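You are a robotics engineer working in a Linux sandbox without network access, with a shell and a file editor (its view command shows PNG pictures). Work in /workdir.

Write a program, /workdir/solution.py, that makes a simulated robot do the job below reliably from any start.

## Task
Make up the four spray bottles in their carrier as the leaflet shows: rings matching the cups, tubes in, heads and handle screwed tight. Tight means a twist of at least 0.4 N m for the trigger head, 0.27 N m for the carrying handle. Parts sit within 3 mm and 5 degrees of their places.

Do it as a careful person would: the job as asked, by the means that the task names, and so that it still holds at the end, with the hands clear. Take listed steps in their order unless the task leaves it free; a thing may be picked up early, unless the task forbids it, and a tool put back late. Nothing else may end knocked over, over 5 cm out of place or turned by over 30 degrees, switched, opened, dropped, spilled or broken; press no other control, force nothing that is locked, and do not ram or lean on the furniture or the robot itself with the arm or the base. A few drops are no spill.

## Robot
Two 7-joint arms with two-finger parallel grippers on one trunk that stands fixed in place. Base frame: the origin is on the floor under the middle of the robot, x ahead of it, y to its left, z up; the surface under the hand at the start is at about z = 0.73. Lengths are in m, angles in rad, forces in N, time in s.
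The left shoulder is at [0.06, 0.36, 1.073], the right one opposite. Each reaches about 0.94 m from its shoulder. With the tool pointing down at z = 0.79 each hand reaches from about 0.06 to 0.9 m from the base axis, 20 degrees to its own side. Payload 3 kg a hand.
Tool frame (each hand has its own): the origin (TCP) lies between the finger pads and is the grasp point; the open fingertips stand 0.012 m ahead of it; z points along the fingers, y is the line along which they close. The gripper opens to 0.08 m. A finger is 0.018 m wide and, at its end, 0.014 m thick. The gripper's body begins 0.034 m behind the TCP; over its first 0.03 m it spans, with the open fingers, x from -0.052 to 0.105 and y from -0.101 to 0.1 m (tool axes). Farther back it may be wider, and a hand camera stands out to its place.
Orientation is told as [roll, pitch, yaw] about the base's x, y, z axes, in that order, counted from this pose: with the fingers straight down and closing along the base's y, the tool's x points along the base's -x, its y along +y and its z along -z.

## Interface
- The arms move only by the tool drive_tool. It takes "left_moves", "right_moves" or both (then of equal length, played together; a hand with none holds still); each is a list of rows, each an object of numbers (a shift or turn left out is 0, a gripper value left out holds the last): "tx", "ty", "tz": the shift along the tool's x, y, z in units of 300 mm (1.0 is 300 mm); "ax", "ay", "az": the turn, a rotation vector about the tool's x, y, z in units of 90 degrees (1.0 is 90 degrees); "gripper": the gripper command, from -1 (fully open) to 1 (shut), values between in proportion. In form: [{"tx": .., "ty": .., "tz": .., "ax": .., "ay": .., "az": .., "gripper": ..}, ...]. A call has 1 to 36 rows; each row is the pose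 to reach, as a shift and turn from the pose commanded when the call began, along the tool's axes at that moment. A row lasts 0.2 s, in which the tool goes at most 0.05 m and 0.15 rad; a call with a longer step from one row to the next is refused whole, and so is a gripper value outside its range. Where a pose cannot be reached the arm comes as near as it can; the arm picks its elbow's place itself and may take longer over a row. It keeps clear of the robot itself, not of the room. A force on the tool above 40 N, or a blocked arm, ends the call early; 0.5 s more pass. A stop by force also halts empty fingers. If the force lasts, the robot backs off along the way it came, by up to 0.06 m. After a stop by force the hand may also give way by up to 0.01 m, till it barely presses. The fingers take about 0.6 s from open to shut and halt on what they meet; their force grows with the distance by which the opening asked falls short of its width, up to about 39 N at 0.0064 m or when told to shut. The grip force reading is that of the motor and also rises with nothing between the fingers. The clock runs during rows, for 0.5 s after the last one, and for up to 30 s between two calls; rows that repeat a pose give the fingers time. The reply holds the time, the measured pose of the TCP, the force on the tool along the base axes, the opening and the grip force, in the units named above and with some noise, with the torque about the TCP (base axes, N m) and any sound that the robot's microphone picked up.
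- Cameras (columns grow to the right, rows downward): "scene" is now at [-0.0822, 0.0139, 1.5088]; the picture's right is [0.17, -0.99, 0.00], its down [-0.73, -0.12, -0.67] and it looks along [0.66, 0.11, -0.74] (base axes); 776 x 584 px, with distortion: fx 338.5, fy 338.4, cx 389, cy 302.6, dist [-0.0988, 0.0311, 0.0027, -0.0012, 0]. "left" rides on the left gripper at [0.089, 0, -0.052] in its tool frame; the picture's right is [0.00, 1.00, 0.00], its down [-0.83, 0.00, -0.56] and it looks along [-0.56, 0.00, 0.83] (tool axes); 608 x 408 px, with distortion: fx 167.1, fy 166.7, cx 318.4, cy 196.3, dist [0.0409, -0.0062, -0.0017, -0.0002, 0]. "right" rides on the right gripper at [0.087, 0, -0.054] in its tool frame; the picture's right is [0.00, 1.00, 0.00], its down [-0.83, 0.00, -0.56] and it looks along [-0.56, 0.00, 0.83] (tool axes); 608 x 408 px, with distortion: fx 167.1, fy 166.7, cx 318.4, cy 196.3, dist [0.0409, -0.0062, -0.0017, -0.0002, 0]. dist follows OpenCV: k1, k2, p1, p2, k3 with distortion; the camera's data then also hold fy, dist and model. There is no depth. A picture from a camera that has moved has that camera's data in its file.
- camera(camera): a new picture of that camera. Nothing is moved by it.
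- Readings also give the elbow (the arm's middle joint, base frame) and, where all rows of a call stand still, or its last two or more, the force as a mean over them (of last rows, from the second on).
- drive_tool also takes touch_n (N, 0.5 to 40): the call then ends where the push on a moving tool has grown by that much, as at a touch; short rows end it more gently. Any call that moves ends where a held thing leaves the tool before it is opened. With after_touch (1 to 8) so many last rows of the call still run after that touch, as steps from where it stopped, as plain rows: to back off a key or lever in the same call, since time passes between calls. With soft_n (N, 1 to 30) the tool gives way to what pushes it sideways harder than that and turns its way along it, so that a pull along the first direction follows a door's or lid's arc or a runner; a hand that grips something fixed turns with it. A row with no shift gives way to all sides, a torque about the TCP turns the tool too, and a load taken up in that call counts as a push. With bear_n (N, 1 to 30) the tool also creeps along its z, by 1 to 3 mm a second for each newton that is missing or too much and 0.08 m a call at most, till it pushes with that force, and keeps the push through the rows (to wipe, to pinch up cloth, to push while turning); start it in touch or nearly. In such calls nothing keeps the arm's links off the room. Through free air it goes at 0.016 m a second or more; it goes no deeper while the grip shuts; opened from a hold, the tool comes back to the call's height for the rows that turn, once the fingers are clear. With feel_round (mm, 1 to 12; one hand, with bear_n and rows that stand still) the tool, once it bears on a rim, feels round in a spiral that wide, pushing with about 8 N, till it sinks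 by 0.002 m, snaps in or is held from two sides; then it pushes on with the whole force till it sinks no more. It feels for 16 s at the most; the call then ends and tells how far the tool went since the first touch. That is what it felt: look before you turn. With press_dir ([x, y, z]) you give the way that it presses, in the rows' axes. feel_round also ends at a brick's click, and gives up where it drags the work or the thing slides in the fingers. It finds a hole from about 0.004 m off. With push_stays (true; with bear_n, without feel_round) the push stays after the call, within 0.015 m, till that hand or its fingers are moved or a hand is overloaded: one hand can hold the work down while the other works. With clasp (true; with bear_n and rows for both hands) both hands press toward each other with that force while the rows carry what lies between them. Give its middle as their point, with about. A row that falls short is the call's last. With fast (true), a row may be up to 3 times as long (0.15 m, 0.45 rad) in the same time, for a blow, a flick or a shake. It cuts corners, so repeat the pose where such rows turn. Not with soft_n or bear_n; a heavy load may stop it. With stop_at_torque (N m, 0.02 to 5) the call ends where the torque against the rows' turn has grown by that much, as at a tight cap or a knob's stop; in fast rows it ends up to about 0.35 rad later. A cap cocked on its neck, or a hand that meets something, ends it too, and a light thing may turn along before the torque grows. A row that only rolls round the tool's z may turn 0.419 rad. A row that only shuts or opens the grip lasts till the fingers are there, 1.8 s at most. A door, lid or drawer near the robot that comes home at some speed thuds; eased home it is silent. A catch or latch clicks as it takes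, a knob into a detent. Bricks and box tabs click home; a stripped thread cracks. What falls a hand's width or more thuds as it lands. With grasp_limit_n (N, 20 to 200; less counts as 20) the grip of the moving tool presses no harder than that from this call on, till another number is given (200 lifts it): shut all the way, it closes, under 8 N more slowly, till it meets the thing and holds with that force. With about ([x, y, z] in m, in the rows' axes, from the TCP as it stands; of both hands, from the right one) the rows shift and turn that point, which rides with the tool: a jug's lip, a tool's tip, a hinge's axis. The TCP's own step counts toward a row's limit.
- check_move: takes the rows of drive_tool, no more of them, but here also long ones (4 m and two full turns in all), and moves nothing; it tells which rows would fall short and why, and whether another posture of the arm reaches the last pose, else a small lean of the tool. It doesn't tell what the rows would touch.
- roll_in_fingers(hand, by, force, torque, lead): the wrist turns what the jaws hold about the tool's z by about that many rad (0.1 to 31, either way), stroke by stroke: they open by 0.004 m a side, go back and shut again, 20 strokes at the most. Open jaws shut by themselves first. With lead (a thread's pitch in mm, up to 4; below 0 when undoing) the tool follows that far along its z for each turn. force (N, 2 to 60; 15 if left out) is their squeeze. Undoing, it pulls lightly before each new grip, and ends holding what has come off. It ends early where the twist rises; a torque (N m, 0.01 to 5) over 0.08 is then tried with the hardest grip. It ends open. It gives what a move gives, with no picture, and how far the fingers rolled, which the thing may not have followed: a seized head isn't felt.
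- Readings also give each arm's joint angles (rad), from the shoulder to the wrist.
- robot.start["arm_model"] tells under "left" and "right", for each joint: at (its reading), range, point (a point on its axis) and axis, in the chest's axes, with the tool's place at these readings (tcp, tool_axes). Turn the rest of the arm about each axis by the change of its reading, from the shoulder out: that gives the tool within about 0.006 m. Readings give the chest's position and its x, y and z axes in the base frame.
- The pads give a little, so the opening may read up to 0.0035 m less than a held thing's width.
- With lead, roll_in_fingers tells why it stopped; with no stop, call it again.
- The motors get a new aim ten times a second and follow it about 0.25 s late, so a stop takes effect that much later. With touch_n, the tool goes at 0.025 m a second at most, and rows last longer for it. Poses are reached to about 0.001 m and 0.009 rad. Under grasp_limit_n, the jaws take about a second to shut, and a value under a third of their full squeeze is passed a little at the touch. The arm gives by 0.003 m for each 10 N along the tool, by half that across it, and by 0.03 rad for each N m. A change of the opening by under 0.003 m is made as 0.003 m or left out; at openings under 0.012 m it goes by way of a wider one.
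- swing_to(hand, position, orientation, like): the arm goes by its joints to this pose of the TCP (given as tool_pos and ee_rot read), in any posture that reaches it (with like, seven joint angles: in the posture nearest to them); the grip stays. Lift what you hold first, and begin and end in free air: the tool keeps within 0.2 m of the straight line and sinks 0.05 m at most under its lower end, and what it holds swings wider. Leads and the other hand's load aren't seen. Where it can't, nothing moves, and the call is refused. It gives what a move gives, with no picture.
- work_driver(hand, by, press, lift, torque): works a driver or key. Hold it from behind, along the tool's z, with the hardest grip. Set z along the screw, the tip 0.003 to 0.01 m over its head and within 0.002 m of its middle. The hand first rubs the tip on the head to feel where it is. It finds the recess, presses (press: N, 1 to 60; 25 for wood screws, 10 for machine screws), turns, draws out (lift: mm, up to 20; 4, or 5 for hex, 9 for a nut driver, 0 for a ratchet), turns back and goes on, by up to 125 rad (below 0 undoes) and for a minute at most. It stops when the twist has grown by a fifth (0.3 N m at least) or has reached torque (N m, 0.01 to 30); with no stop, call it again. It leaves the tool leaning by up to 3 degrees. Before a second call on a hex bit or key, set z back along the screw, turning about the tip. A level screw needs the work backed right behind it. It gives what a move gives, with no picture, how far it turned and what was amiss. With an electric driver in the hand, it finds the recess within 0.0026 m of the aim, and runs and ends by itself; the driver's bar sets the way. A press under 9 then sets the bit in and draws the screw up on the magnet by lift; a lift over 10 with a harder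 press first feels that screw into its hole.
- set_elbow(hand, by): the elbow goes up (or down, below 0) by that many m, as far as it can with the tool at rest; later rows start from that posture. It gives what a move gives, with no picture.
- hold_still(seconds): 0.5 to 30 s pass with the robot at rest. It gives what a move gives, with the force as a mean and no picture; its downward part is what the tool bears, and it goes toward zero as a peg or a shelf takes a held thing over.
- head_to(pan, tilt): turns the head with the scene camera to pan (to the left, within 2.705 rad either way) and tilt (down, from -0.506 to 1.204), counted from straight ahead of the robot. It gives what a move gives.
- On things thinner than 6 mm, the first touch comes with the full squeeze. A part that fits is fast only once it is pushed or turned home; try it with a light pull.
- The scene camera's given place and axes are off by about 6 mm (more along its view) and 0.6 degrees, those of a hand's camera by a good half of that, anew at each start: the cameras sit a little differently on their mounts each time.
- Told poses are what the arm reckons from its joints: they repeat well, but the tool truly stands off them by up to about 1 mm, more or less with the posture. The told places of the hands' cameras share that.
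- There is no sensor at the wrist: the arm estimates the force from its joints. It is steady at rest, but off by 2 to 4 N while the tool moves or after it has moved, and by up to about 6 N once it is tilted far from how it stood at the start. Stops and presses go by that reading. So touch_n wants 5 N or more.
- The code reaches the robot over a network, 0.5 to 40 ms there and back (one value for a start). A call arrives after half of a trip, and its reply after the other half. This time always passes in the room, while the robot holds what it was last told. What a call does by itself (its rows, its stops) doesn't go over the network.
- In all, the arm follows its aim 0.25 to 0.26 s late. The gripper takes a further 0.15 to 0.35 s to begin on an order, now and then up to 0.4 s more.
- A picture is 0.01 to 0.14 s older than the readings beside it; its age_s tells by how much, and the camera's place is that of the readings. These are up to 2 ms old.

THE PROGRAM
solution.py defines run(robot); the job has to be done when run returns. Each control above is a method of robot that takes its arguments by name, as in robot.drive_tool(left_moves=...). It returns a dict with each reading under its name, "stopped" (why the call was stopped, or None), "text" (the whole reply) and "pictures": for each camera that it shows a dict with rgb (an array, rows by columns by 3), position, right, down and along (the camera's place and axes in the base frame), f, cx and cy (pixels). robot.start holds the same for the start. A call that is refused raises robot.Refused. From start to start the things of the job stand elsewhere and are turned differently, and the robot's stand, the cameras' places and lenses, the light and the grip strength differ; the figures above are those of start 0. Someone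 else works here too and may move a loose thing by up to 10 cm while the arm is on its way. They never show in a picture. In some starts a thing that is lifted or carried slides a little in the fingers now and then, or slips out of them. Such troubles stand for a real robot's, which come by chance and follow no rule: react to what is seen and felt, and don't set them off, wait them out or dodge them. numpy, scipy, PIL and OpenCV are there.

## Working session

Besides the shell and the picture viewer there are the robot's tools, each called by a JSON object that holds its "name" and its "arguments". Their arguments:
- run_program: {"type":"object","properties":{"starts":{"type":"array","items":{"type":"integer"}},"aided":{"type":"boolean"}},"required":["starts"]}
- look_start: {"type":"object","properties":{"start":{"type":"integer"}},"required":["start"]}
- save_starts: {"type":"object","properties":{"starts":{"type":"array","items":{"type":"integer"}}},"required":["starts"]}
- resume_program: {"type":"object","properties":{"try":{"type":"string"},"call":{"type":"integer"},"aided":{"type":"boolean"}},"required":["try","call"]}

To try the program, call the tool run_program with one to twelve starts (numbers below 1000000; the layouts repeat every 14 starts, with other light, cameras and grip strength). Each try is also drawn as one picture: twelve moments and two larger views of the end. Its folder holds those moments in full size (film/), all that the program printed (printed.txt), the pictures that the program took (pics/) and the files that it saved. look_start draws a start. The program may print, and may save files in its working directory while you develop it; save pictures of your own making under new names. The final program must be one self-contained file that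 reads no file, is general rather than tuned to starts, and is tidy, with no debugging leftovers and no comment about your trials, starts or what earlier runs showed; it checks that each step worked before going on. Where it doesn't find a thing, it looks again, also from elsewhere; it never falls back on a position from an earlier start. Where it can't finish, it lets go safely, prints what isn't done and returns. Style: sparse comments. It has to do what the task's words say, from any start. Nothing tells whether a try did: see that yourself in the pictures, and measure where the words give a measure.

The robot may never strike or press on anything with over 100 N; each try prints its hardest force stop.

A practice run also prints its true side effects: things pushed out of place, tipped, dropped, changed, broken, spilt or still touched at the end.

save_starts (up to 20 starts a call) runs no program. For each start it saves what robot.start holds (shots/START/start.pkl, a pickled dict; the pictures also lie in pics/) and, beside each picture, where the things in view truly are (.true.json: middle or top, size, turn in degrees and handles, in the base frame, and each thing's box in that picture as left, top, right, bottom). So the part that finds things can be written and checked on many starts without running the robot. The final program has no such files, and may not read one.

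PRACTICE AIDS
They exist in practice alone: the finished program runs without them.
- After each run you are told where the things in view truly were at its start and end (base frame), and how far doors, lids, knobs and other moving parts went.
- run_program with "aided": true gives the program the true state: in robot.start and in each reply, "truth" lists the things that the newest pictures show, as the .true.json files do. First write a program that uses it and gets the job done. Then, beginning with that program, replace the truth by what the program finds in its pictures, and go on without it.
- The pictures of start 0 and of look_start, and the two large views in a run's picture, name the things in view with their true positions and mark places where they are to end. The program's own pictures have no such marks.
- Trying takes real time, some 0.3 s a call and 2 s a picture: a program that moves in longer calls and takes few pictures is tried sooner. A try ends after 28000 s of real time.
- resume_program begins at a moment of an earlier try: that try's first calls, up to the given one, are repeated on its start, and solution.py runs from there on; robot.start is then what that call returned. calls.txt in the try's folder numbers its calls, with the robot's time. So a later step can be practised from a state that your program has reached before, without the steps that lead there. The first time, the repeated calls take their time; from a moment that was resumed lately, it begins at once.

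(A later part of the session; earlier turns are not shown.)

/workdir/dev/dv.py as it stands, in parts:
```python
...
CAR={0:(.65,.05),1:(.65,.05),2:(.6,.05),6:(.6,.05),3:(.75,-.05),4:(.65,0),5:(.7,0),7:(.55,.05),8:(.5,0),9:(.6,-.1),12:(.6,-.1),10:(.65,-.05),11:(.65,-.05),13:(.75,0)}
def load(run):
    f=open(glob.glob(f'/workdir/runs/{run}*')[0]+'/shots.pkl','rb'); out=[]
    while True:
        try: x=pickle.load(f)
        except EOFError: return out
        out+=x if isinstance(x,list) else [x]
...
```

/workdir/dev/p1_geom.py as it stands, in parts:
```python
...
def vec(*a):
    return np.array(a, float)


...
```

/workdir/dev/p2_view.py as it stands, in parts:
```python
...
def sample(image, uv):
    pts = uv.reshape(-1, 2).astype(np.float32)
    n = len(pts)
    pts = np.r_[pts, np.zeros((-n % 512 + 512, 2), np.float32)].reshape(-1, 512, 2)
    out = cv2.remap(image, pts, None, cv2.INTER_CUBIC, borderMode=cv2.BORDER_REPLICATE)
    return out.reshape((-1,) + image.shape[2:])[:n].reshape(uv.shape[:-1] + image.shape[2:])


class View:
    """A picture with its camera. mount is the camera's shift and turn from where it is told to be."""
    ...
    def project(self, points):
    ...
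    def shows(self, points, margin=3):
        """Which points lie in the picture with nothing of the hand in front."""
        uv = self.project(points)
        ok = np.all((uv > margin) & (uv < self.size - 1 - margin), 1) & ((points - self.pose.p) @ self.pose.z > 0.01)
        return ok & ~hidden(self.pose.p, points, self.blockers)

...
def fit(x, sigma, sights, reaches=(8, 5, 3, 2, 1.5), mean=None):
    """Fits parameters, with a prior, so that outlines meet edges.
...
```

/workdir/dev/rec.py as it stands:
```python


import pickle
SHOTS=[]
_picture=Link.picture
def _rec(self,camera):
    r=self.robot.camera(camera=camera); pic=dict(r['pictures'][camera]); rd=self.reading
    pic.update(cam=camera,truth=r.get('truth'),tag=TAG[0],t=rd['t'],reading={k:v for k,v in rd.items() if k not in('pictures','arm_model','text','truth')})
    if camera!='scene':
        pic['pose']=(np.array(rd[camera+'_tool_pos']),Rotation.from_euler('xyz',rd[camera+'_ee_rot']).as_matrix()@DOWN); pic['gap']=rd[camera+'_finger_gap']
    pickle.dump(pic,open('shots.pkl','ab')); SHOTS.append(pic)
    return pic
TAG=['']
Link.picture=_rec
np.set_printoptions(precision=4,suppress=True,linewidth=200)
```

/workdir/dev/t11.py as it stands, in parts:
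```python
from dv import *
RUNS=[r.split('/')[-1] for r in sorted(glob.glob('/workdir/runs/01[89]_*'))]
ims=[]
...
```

View /workdir/dev/a.png

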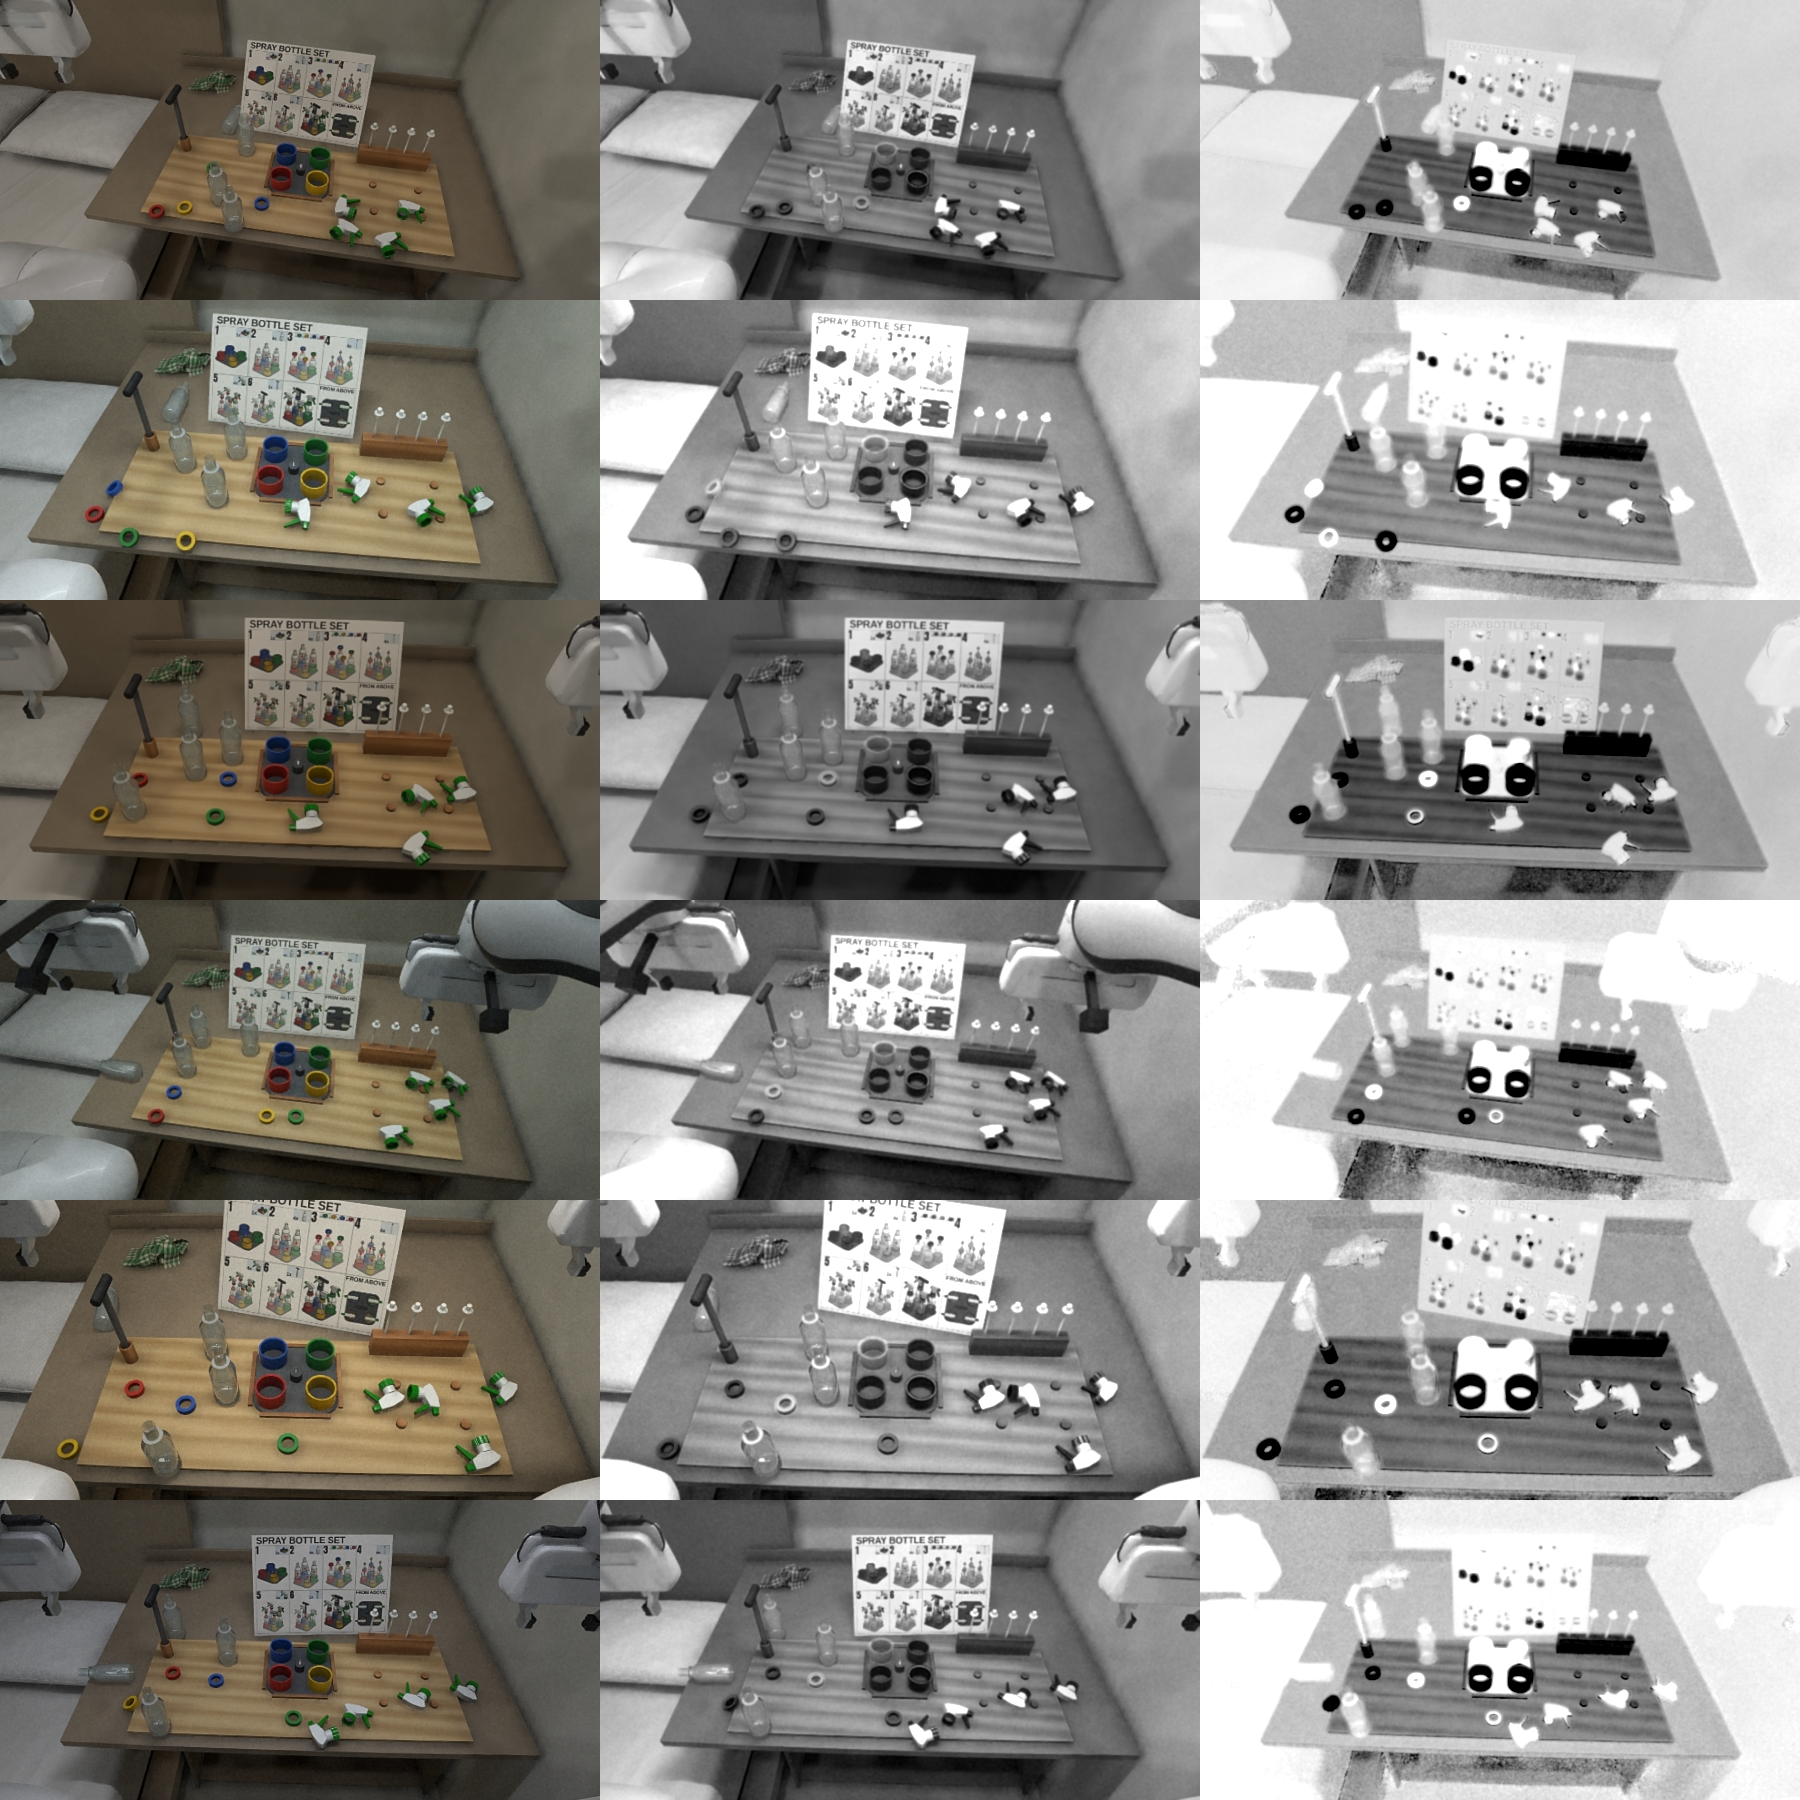

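```bash
cd /workdir/dev
cat > t12.py <<'E'
from dv import *
RUNS=[r.split('/')[-1] for r in sorted(glob.glob('/workdir/runs/01[89]_*'))]
def lc(c): c=np.log(c+2); return np.array([c[0]-c[1],c[2]-c[1],c[1]])
g=lambda x,y,z:np.array([[a,b,z] for a in np.linspace(*x,25) for b in np.linspace(*y,25)])
for r in RUNS:
    sh=load(r); c=vec(*CAR[int(r.split('start')[1])%14],0)+[-.01,.005,0]; out=r[-7:]
    for i in (0,4,9):
        v=View(sh[i])
        def med(P): P=P+c; P=P[v.shows(P)&((v.project(P)[:,1]<330)|(i==0))]; return np.median(sample(v.rgb,v.project(P)),0)
        w=lc(med(np.r_[g((-.2,.05),(.12,.4),.741),g((-.2,.05),(-.4,-.12),.741)]))
        d=lc(med(np.r_[g((-.2,.2),(.45,.57),.73),g((-.2,.2),(-.57,-.45),.73)]))
        H=np.array([x['centre'] for x in sh[0]['truth'] if 'head' in x['name']]); P=np.vstack([h+g((-.03,.03),(-.03,.03),0) for h in H]); s=sample(v.rgb,v.project(P)); s=s[s[:,2]>np.percentile(s[:,2],92)]
        out+=f' | wood {w.round(2)} desk {(d-w).round(2)} white {(lc(np.median(s,0))-w).round(2)}' if i!=4 or 1 else ''
    print(out.replace('  ',' '))
E
python t12.py 2>/dev/null
```

```text
_start0 | wood [ 0.2 -0.35 4.63] desk [-0.07 0.14 -0.28] white [-0.19 0.31 0.47] | wood [ 0.16 -0.33 4.51] desk [-0.06 0.13 -0.39] white [-0.18 0.32 0.59] | wood [ 0.13 -0.34 4.59] desk [-0.06 0.15 -0.21] white [-0.18 0.32 0.58]
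_start2 | wood [ 0.11 -0.31 4.99] desk [-0.05 0.15 -0.35] white [-0.16 0.31 0.49] | wood [ 0.1 -0.28 4.91] desk [-0.06 0.13 -0.44] white [-0.16 0.3  0.55] | wood [ 0.13 -0.32 4.91] desk [-0.05 0.15 -0.27] white [-0.16 0.31 0.53]
_start3 | wood [ 0.12 -0.26 5.11] desk [-0.05 0.14 -0.33] white [-0.16 0.28 0.4 ] | wood [ 0.15 -0.28 5.14] desk [-0.05 0.13 -0.52] white [-0.15 0.28 0.41] | wood [ 0.16 -0.28 5.08] desk [-0.05 0.13 -0.34] white [-0.15 0.28 0.46]
start19 | wood [ 0.23 -0.4  4.62] desk [-0.08 0.15 -0.32] white [-0.21 0.34 0.52] | wood [ 0.21 -0.38 4.45] desk [-0.06 0.1 -0.48] white [-0.19 0.3  0.58] | wood [ 0.2 -0.37 4.67] desk [-0.06 0.13 -0.28] white [-0.19 0.3  0.54]
start20 | wood [ 0.12 -0.35 4.91] desk [-0.06 0.16 -0.39] white [-0.18 0.33 0.38] | wood [ 0.12 -0.35 4.87] desk [-0.06 0.14 -0.58] white [-0.17 0.32 0.33] | wood [ 0.12 -0.34 4.87] desk [-0.06 0.14 -0.33] white [-0.17 0.3  0.51]
start22 | wood [ 0.18 -0.36 4.92] desk [-0.06 0.15 -0.37] white [-0.18 0.32 0.48] | wood [ 0.18 -0.33 4.85] desk [-0.05 0.1 -0.51] white [-0.17 0.28 0.58] | wood [ 0.18 -0.36 4.81] desk [-0.06 0.14 -0.32] white [-0.18 0.32 0.58]
start24 | wood [ 0.16 -0.3  4.7 ] desk [-0.07 0.16 -0.41] white [-0.19 0.32 0.5 ] | wood [ 0.14 -0.27 4.75] desk [-0.06 0.11 -0.54] white [-0.18 0.29 0.53] | wood [ 0.14 -0.31 4.79] desk [-0.07 0.14 -0.38] white [-0.19 0.3  0.55]
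start26 | wood [ 0.21 -0.36 4.77] desk [-0.08 0.15 -0.36] white [-0.2  0.32 0.49] | wood [ 0.15 -0.31 4.71] desk [-0.06 0.12 -0.52] white [-0.18 0.31 0.55] | wood [ 0.23 -0.34 4.61] desk [-0.06 0.15 -0.32] white [-0.19 0.31 0.57]
start27 | wood [ 0.13 -0.35 4.72] desk [-0.08 0.17 -0.35] white [-0.19 0.33 0.49] | wood [ 0.11 -0.32 4.75] desk [-0.06 0.13 -0.47] white [-0.18 0.31 0.59] | wood [ 0.13 -0.33 4.59] desk [-0.07 0.17 -0.31] white [-0.19 0.33 0.52]
```

```bash
cd /workdir; ls -la dev runs; cat dev/mk.sh; cat dev/p1_geom.py
```

```text
dev:
total 8656
drwxr-xr-x 2 agent agent    4096 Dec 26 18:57 .
drwxr-xr-x 7 agent agent    4096 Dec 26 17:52 ..
-rw-r--r-- 1 agent agent 4144327 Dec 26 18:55 a.png
-rw-r--r-- 1 agent agent 1539192 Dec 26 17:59 b.png
-rw-r--r-- 1 agent agent    2812 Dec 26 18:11 base.py
-rw-r--r-- 1 agent agent    4477 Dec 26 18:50 dv.py
-rw-r--r-- 1 agent agent    1321 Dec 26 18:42 e1.py
-rw-r--r-- 1 agent agent    1639 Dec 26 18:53 e2.py
-rw-r--r-- 1 agent agent     224 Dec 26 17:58 fix1.npy
-rw-r--r-- 1 agent agent     224 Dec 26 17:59 fix2.npy
-rw-r--r-- 1 agent agent     384 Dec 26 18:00 head.npy
-rw-r--r-- 1 agent agent     762 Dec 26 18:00 heads1.pkl
-rw-r--r-- 1 agent agent 3017274 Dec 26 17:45 m1.png
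-rwxr-xr-x 1 agent agent      75 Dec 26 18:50 mk.sh
-rw-r--r-- 1 agent agent     999 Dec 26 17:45 mont.py
-rw-r--r-- 1 agent agent    5210 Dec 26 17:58 p1_geom.py
-rw-r--r-- 1 agent agent    7814 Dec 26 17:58 p2_view.py
-rw-r--r-- 1 agent agent    3958 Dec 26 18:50 p3_models.py
-rw-r--r-- 1 agent agent    5480 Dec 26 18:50 p4_arm.py
-rw-r--r-- 1 agent agent     662 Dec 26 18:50 rec.py
-rw-r--r-- 1 agent agent    1210 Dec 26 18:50 show.py
-rw-r--r-- 1 agent agent    1401 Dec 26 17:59 t1.py
-rw-r--r-- 1 agent agent    1026 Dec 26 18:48 t10.py
-rw-r--r-- 1 agent agent     661 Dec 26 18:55 t11.py
-rw-r--r-- 1 agent agent    1043 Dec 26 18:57 t12.py
-rw-r--r-- 1 agent agent    1622 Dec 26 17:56 t2.py
-rw-r--r-- 1 agent agent     574 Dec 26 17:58 t3.py
-rw-r--r-- 1 agent agent    1472 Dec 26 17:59 t4.py
-rw-r--r-- 1 agent agent     755 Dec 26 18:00 t5.py
-rw-r--r-- 1 agent agent    2069 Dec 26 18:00 t6.py
-rw-r--r-- 1 agent agent     835 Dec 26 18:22 t7.py
-rw-r--r-- 1 agent agent    1015 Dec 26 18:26 t8.py
-rw-r--r-- 1 agent agent    1051 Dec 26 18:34 t9.py
-rw-r--r-- 1 agent agent   15879 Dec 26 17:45 things.txt
-rw-r--r-- 1 agent agent    2869 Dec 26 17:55 vis.py

runs:
total 108
drwxr-xr-x 27 agent agent 4096 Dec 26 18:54 .
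drwxr-xr-x  7 agent agent 4096 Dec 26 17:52 ..
drwxr-xr-x  3 agent agent 4096 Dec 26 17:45 002_start1
drwxr-xr-x  4 agent agent 4096 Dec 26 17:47 003_start1
drwxr-xr-x  4 agent agent 4096 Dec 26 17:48 004_start1
drwxr-xr-x  4 agent agent 4096 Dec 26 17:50 005_start1
drwxr-xr-x  4 agent agent 4096 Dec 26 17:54 006_start1
drwxr-xr-x  4 agent agent 4096 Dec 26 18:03 007_start1
drwxr-xr-x  4 agent agent 4096 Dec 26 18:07 008_start1
drwxr-xr-x  3 agent agent 4096 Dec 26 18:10 009_start1
drwxr-xr-x  3 agent agent 4096 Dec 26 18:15 010_start1
drwxr-xr-x  3 agent agent 4096 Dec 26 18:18 011_start1
drwxr-xr-x  4 agent agent 4096 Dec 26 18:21 012_start1
drwxr-xr-x  4 agent agent 4096 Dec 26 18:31 013_start1
drwxr-xr-x  4 agent agent 4096 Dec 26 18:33 014_start1
drwxr-xr-x  4 agent agent 4096 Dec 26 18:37 015_start1
drwxr-xr-x  4 agent agent 4096 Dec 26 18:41 016_start1
drwxr-xr-x  3 agent agent 4096 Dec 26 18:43 017_start1
drwxr-xr-x  4 agent agent 4096 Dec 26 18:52 018_start0
drwxr-xr-x  4 agent agent 4096 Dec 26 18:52 018_start2
drwxr-xr-x  4 agent agent 4096 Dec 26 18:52 018_start3
drwxr-xr-x  4 agent agent 4096 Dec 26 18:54 019_start19
drwxr-xr-x  4 agent agent 4096 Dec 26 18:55 019_start20
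drwxr-xr-x  4 agent agent 4096 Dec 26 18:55 019_start22
drwxr-xr-x  4 agent agent 4096 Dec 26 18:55 019_start24
drwxr-xr-x  4 agent agent 4096 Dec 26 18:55 019_start26
drwxr-xr-x  4 agent agent 4096 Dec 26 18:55 019_start27
#!/bin/bash
cd /workdir/dev; cat p[0-9]*_*.py rec.py "$@" > ../solution.py
import cv2
import numpy as np
from scipy.spatial import ConvexHull
from scipy.spatial.transform import Rotation

DEG = np.pi / 180
X, Y, Z = np.eye(3)
DOWN = np.diag([-1.0, 1.0, -1.0])


def vec(*a):
    return np.array(a, float)


def norm(v):
    return float(np.linalg.norm(v))


def unit(v):
    v = np.asarray(v, float)
    return v / (np.linalg.norm(v, axis=-1, keepdims=True) + 1e-12)


def flat(v):
    return vec(v[0], v[1], 0)


def level(p, z):
    return vec(p[0], p[1], z)


def wrap(a):
    return (a + np.pi) % (2 * np.pi) - np.pi


def rot(v):
    return cv2.Rodrigues(np.asarray(v, float))[0]


def rotvec(R):
    return Rotation.from_matrix(R).as_rotvec()


def angle(a, b):
    return float(np.arccos(np.clip(unit(a) @ unit(b), -1, 1)))


def heading(a):
    return vec(np.cos(a), np.sin(a), 0)


def bearing(v):
    return float(np.arctan2(v[1], v[0]))


def align(a, b):
    """The shortest turn that takes direction a to direction b."""
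    return rot(unit(np.cross(a, b)) * angle(a, b))


def axes(z, y):
    """Axes with the given z, and y as near to the given one as may be."""
    z = unit(z)
    x = unit(np.cross(y, z))
    return np.c_[x, np.cross(z, x), z]


class Pose:
    def __init__(self, p=(0, 0, 0), R=np.eye(3)):
        self.p, self.R = np.array(p, float), np.array(R, float)

    def __mul__(self, other):
        return Pose(self.p + self.R @ other.p, self.R @ other.R)

    def __call__(self, points):
        return np.asarray(points) @ self.R.T + self.p

    def inv(self):
        return Pose(-self.R.T @ self.p, self.R.T)

    def shifted(self, d):
        return Pose(self.p + d, self.R)

    def turned(self, w, about=None):
        about = self.p if about is None else about
        return Pose(about + rot(w) @ (self.p - about), rot(w) @ self.R)

    def toward(self, other, share):
        return Pose(self.p + share * (other.p - self.p), rot(share * rotvec(other.R @ self.R.T)) @ self.R)

    @property
    def z(self):
        return self.R[:, 2]


def circle(r, z, n=32):
    a = np.arange(n) * 2 * np.pi / n
    return np.c_[r * np.cos(a), r * np.sin(a), np.full(n, z)]


def box(x, y, z):
    return np.array([[a, b, c] for a in x for b in y for c in z], float)


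class Solid:
    """A convex piece of a part; bore is (radius, low z, high z) of a hole along z."""

    def __init__(self, verts, colour=None, bore=None):
        self.verts, self.colour, self.bore = np.asarray(verts, float), colour, bore
        hull = ConvexHull(self.verts)
        self.faces = hull.equations
        self.planes = self.faces[np.unique(self.faces.round(5), axis=0, return_index=True)[1]]
        self.edges = np.array([(i, j, *np.delete(tri, k)) for i, tri in enumerate(hull.simplices)
                               for k, j in enumerate(hull.neighbors[i]) if i < j])
        self.middle = self.verts.mean(0)
        self.radius = np.linalg.norm(self.verts - self.middle, axis=1).max()

    def through_bore(self, eye, points):
        r, lo, hi = self.bore
        d = points - eye
        return np.all([np.hypot(*(eye + d * ((z - eye[2]) / (d[:, 2:] + 1e-12)))[:, :2].T) < r for z in (lo, hi)], 0)

    def entry(self, eye, points):
        """Where the rays from eye enter the solid (1 is at the point), inf where they miss."""
        a = self.planes[:, :3] @ eye + self.planes[:, 3]
        b = (points - eye) @ self.planes[:, :3].T
        t = -a / np.where(abs(b) < 1e-12, 1e-12, b)
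        first, last = np.where(b < 0, t, 0).max(1), np.where(b >= 0, t, np.inf).min(1)
        hit = first < last
        if self.bore:
            hit &= ~self.through_bore(eye, points)
        return np.where(hit, first, np.inf)

    def outline(self, eye, step):
        """Points of the outline seen from eye, with their tangents and outward directions."""
        front = self.faces[:, :3] @ eye + self.faces[:, 3] > 0
        e = self.edges[front[self.edges[:, 0]] != front[self.edges[:, 1]]]
        a, d = self.verts[e[:, 2]], self.verts[e[:, 3]] - self.verts[e[:, 2]]
        ends = np.r_[0, np.cumsum(np.linalg.norm(np.cross(d, unit(a - eye)), axis=1))]
        s = np.arange(step / 2, ends[-1], step)
        i = np.searchsorted(ends, s) - 1
        P, T = a[i] + d[i] * ((s - ends[i]) / np.diff(ends)[i])[:, None], unit(d[i])
        N = unit(np.cross(T, P - eye))
        N *= np.sign(np.sum(N * (P - self.middle), 1))[:, None]
        if self.bore:
            r, lo, hi = self.bore
            n = max(8, int(2 * np.pi * r / step))
            Q, inward = np.r_[circle(r, lo, n), circle(r, hi, n)], -np.tile(circle(1, 0, n), (2, 1))
            seen = self.through_bore(eye, Q + 3e-4 * inward)
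            P, T, N = np.r_[P, Q[seen]], np.r_[T, np.cross(inward[seen], Z)], np.r_[N, inward[seen]]
        return P, T, N

    def distance(self, points):
        """A lower bound of the distance from outside; negative within."""
        return (points @ self.planes[:, :3].T + self.planes[:, 3]).max(1)


def lathe(profile, colour=None, bore=None, n=32):
    return Solid(np.vstack([circle(r, z, n) for r, z in profile]), colour, bore)


def tube(r, lo, hi, colour=None, inner=None, n=32):
    return lathe([(r, lo), (r, hi)], colour, inner and (inner, lo, hi), n)
```

```bash
cd /workdir/dev; cat p2_view.py; cat p3_models.py
```

```text
def ramp(v, lo, hi):
    return np.clip((v - lo) / (hi - lo), 0, 1)


def sample(image, uv):
    pts = uv.reshape(-1, 2).astype(np.float32)
    n = len(pts)
    pts = np.r_[pts, np.zeros((-n % 512 + 512, 2), np.float32)].reshape(-1, 512, 2)
    out = cv2.remap(image, pts, None, cv2.INTER_CUBIC, borderMode=cv2.BORDER_REPLICATE)
    return out.reshape((-1,) + image.shape[2:])[:n].reshape(uv.shape[:-1] + image.shape[2:])


class View:
    """A picture with its camera. mount is the camera's shift and turn from where it is told to be."""

    def __init__(self, pic, mount=np.zeros(6), blockers=(), cast=np.ones(3)):
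        self.rgb = pic['rgb'].astype(np.float32) / np.float32(cast)
        self.told = Pose(pic['position'], Rotation.from_matrix(np.c_[pic['right'], pic['down'], pic['along']]).as_matrix())
        self.f, self.centre = vec(pic['f'], pic.get('fy', pic['f'])), vec(pic['cx'], pic['cy'])
        self.dist = np.array(pic.get('dist', np.zeros(5)), float)
        self.mount, self.blockers, self.maps = mount, blockers, {}
        self.size = vec(self.rgb.shape[1], self.rgb.shape[0])

    @property
    def pose(self):
        return self.told * Pose(self.mount[:3], rot(self.mount[3:]))

    def project(self, points):
        q = self.pose.inv()(points)
        x, y = np.moveaxis(q[..., :2] / np.maximum(q[..., 2:], 1e-3), -1, 0)
        r2 = np.minimum(x * x + y * y, 6)
        k1, k2, p1, p2, k3 = self.dist
        g = 1 + r2 * (k1 + r2 * (k2 + r2 * k3))
        return np.stack([x * g + 2 * p1 * x * y + p2 * (r2 + 2 * x * x),
                         y * g + p1 * (r2 + 2 * y * y) + 2 * p2 * x * y], -1) * self.f + self.centre

    def rays(self, uv):
        K = np.array([[self.f[0], 0, self.centre[0]], [0, self.f[1], self.centre[1]], [0, 0, 1]])
        q = cv2.undistortPointsIter(np.reshape(uv, (-1, 1, 2)).astype(float), K, self.dist, None, None, (3, 20, 1e-6))[:, 0]
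        return (np.c_[q, np.ones(len(q))] @ self.pose.R.T).reshape(np.shape(uv)[:-1] + (3,))

    def at_height(self, uv, z):
        d, eye = self.rays(uv), self.pose.p
        return eye + d * ((z - eye[2]) / np.minimum(d[..., 2:], -1e-3))

    def shows(self, points, margin=3):
        """Which points lie in the picture with nothing of the hand in front."""
        uv = self.project(points)
        ok = np.all((uv > margin) & (uv < self.size - 1 - margin), 1) & ((points - self.pose.p) @ self.pose.z > 0.01)
        return ok & ~hidden(self.pose.p, points, self.blockers)

    def share(self, colour):
        """For each pixel, from 0 to 1, how well it fits the colour."""
        if 'a' not in self.maps:
            r, g, b = np.moveaxis(np.log(cv2.GaussianBlur(self.rgb, (0, 0), 0.6) + 4), -1, 0)
            self.maps.update(a=r - g, b=b - g, light=g)
        if colour not in self.maps:
            a, b, light = self.maps['a'], self.maps['b'], self.maps['light']
            rule = {'red': lambda: ramp(a + 0.5 * b, 0.25, 0.55),
                    'yellow': lambda: ramp(-b - 1.2 * a, 0.3, 0.65) * ramp(a, -0.15, 0.0) * ramp(a, 0.55, 0.42),
                    'green': lambda: ramp(-a, 0.15, 0.45) * ramp(-b, 0.05, 0.25),
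                    'blue': lambda: ramp(b, 0.15, 0.4),
                    'white': lambda: ramp(a - 0.5 * b, 0.22, 0.1) * ramp(a, -0.3, -0.15) * ramp(abs(b), 0.35, 0.2) * ramp(light, 3.3, 3.7),
                    'black': lambda: ramp(light, 3.9, 3.4) * ramp(np.hypot(a, b), 0.45, 0.3)}[colour]
            self.maps[colour] = rule().astype(np.float32)
        return self.maps[colour]


def hidden(eye, points, things):
    out = np.zeros(len(points), bool)
    for pose, solids in things:
        back = pose.inv()
        e, q = back(eye), back(points)
        for s in solids:
            out |= s.entry(e, q) < 0.99
    return out


def contour(view, pose, solids, others=(), spacing=2.0):
    """The visible outline of a part: points in its frame, their pixels, outward normals there, and colours."""
    eye = pose.inv()(view.pose.p)
    found = []
    for s in solids:
        if s.colour is None:
            continue
        pixel = norm(s.middle - eye) / view.f[0]
        P, T, N = s.outline(eye, spacing * pixel)
        beside = P + N * pixel
        ok = np.ones(len(P), bool)
        for o in solids:
            if o is not s:
                ok &= o.entry(eye, beside) > (1e9 if o.colour == s.colour else 1.0)
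        found.append((P[ok], T[ok], N[ok], np.full(ok.sum(), s.colour)))
    P, T, N, colours = (np.concatenate(a) for a in zip(*found))
    ok = view.shows(pose(P)) & ~hidden(view.pose.p, pose(P), others)
    P, T, N, colours = P[ok], T[ok], N[ok], colours[ok]
    uv = view.project(pose(P))
    t = unit(view.project(pose(P + 1e-4 * T)) - uv)
    n = np.c_[t[:, 1], -t[:, 0]]
    n *= np.sign(np.sum(n * (view.project(pose(P + 1e-4 * N)) - uv), 1))[:, None]
    return P, uv, n, colours


def find_edges(view, uv, n, colours, reach):
    """For each outline point the offset along its normal to where its colour ends, and whether it does."""
    s = np.arange(-reach - 2.5, reach + 2.51, 0.5)
    line = uv[:, None] + s[:, None] * n[:, None]
    side = 0.7 * np.c_[-n[:, 1], n[:, 0]][:, None]
    rgb = (sample(view.rgb, line + side) + sample(view.rgb, line - side)) / 2
    slope = np.zeros(line.shape[:2])
    slope[:, 1:-1] = np.linalg.norm(rgb[:, 2:] - rgb[:, :-2], axis=2)
    score = np.zeros(line.shape[:2])
    for colour in set(colours):
        rows = colours == colour
        if colour == 'any':
            score[rows, 5:-5] = ramp(slope[rows, 5:-5], 0, 15) + slope[rows, 5:-5] / 200
        else:
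            m = sample(view.share(colour), line[rows])
            score[rows, 4:-4] = (m[:, :-8] + m[:, 2:-6] + m[:, 3:-5] - m[:, 5:-3] - m[:, 6:-2] - m[:, 8:]) / 3
    rows = np.arange(len(uv))
    i = np.argmax(score * (1 - 0.4 * (s / (reach + 1)) ** 2), 1)
    ok = score[rows, i] > 0.3
    near = np.clip(i[:, None] + np.arange(-2, 3), 2, len(s) - 3)
    i = near[rows, np.argmax(slope[rows[:, None], near], 1)]
    a, b, c = slope[rows, i - 1], slope[rows, i], slope[rows, i + 1]
    offset = s[i] + 0.5 * np.clip((a - c) / (2 * np.minimum(a - 2 * b + c, -1e-3)), -1, 1)
    return offset, ok & (abs(offset) <= reach + 0.5)


def fit(x, sigma, sights, reaches=(8, 5, 3, 2, 1.5), mean=None):
    """Fits parameters, with a prior, so that outlines meet edges.

    sights(x) lists (view, pose, solids, others). Returns the parameters, the share of the outline
    that lies on an edge, and the parameters' spread."""
    x, sigma = np.array(x, float), np.array(sigma, float)
    mean = x.copy() if mean is None else mean
    agreement, spread = 0.0, sigma
    for reach in reaches:
        marks, total = [], 0
        for view, pose, solids, others in sights(x):
            P, uv, n, colours = contour(view, pose, solids, others)
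            offset, ok = find_edges(view, uv, n, colours, reach)
            marks.append((P[ok], n[ok], (uv + offset[:, None] * n)[ok]))
            total += len(P)

        def misses(y):
            return np.concatenate([np.sum((s[0].project(s[1](P)) - edge) * n, 1) for s, (P, n, edge) in zip(sights(y), marks)])

        r = misses(x)
        if len(r) < 6:
            return x, 0.0, sigma
        J = np.stack([(misses(x + 1e-3 * sigma * e) - r) / 1e-3 for e in np.eye(len(x))], 1)
        step = np.zeros(len(x))
        for scale in np.geomspace(reach, max(0.4, reach / 4), 5):
            w = 1 / (1 + ((r + J @ step) / scale) ** 2) / (4 * max(0.4, reach / 4) ** 2)
            H = J.T @ (J * w[:, None]) + np.eye(len(x))
            step = -np.linalg.solve(H, J.T @ (w * r) + (x - mean) / sigma)
        x = x + step * sigma
        agreement = np.sum(abs(misses(x)) < 0.8) / total
        spread = sigma * np.sqrt(np.diag(np.linalg.inv(H)))
    return x, float(agreement), spread


def prism(outline, half, colour=None):
    """An outline in x and z, given in mm, drawn out along y."""
    return Solid([[x / 1000, y, z / 1000] for x, z in outline for y in (-half, half)], colour)


def rod(r, lo, hi, z, colour=None):
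    """A cylinder along x."""
    return Solid(np.vstack([circle(r, x, 16) for x in (lo, hi)])[:, ::-1] + [0, 0, z], colour)


def block(x, y, z, colour=None):
    return Solid(box(x, y, z), colour)


def placed(solid, pose):
    return Solid(pose(solid.verts), solid.colour)


def skin(solids, step):
    """Points spread over the surfaces."""
    found = []
    for s in solids:
        for a, b, c in s.verts[ConvexHull(s.verts).simplices]:
            n = int(2 * max(norm(b - a), norm(c - a), norm(c - b)) / step) + 1
            i, j = np.array([(i, j) for i in range(n + 1) for j in range(n + 1 - i)]).T[..., None] / n
            found.append(a + i * (b - a) + j * (c - a))
    found = np.vstack([s.verts for s in solids] + found)
    return found[np.unique(np.round(found / step), axis=0, return_index=True)[1]]


# The gripper, in its tool frame.
PALM = [Solid(np.vstack([box((-.018, .018), (-.101, .101), [-.034]), box((-.032, .032), (-.035, .035), [-.1]),
                         box((-.023, .023), (-.103, .103), (-.09, -.126))])),
        block((-.052, -.02), (-.016, .016), (-.08, -.045)),
        prism([(74, -65), (100, -49), (114, -69), (89, -84)], .015),
        prism([(25, -90), (85, -68), (85, -78), (25, -101)], .005)]
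WRIST = [tube(.045, -.3, -.1, n=16), block((-.03, .03), (-.09, 0), (-.16, -.11))]
LENS = Pose([.088, 0, -.053], axes([-.56, 0, .83], [-.83, 0, -.56]))
WIDEST = .08


def fingers(gap, grow=0.0):
    out = []
    for side in (1, -1):
        def slab(half, y0, y1, z):
            return box((-half - grow, half + grow), side * (gap / 2 + vec(y0 - grow, y1 + grow)), z)
        out += [Solid(slab(.009, 0, .014, (-.007, .012 + grow))),
                Solid(np.r_[slab(.009, .007, .016, [-.005]), slab(.0105, .007, .027, [-.034])])]
    return out


def pads(gap):
    return [block((-.0085, .0085), side * (gap / 2 + vec(0, .0085)), (-.0067, .0088), 'black') for side in (1, -1)]


# The parts, each with its origin at its foot and z along its axis.
CUPS = {'blue': (1, 1), 'green': (1, -1), 'red': (-1, 1), 'yellow': (-1, -1)}
RINGS = {colour: [tube(.021, 0, .013, colour, .0132)] for colour in CUPS}
BOTTLE = [lathe([(.024, 0), (.027, .004), (.027, .1), (.022, .112), (.013, .121)], 'clear'),
          tube(.0177, .121, .1235, 'white', .0115), tube(.012, .1235, .15, 'clear')]
TUBE = [tube(.0025, 0, .128, 'white', n=12), lathe([(.0025, .126), (.008, .138)], 'white', n=16),
        tube(.0115, .138, .141, 'white'), tube(.0056, .141, .154, 'white', n=16)]
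HEAD = [tube(.0163, 0, .0147, 'green'), tube(.0131, .0147, .033, 'white'),
        prism([(-12, 30.7), (14, 30), (36.2, 39.5), (35.1, 59.7), (10, 59.5), (-14.8, 53), (-23.3, 46)], .0087, 'white'),
        rod(.007, .034, .051, .0519, 'green'),
        prism([(24.4, 38.1), (33.7, 41.6), (51.5, 3.5), (54.2, 5.2)], .005, 'green')]
HANDLE = [tube(.0088, 0, .018, 'dark', n=16), tube(.008, .018, .205, 'dark', n=16), rod(.011, -.044, .044, .213, 'black')]

# The carrier and the board that holds it, with the origin on the board under the carrier's middle.
BOARD_Z, BOARD_THICKNESS, CUP_FLOOR, STUD_REST, STUD_SEAT = .741, .011, .006, .035, .031
CUP_PLACES = {colour: vec(.0525 * x, .0525 * y, CUP_FLOOR) for colour, (x, y) in CUPS.items()}
CUP = {colour: [tube(.032, 0, .0405, colour, .0287)] for colour in CUPS}
DESK = ((-.245, .55), (-.6, .6))
BOARD = ((-.22, .12), (-.43, .43))
FIXTURE = [block(*BOARD, (-BOARD_THICKNESS, 0)), block((-.1, .1), (-.1, .1), (0, .01)), tube(.014, 0, .045, n=12),
           block((.075, .105), (-.392, -.168), (0, .05)), placed(tube(.016, 0, .035, n=12), Pose([.05, .385, 0]))]
FIXTURE += [placed(tube(.01, 0, .008, n=12), Pose([x, y, 0])) for x in (-.11, -.01) for y in (-.22, -.355)]
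```

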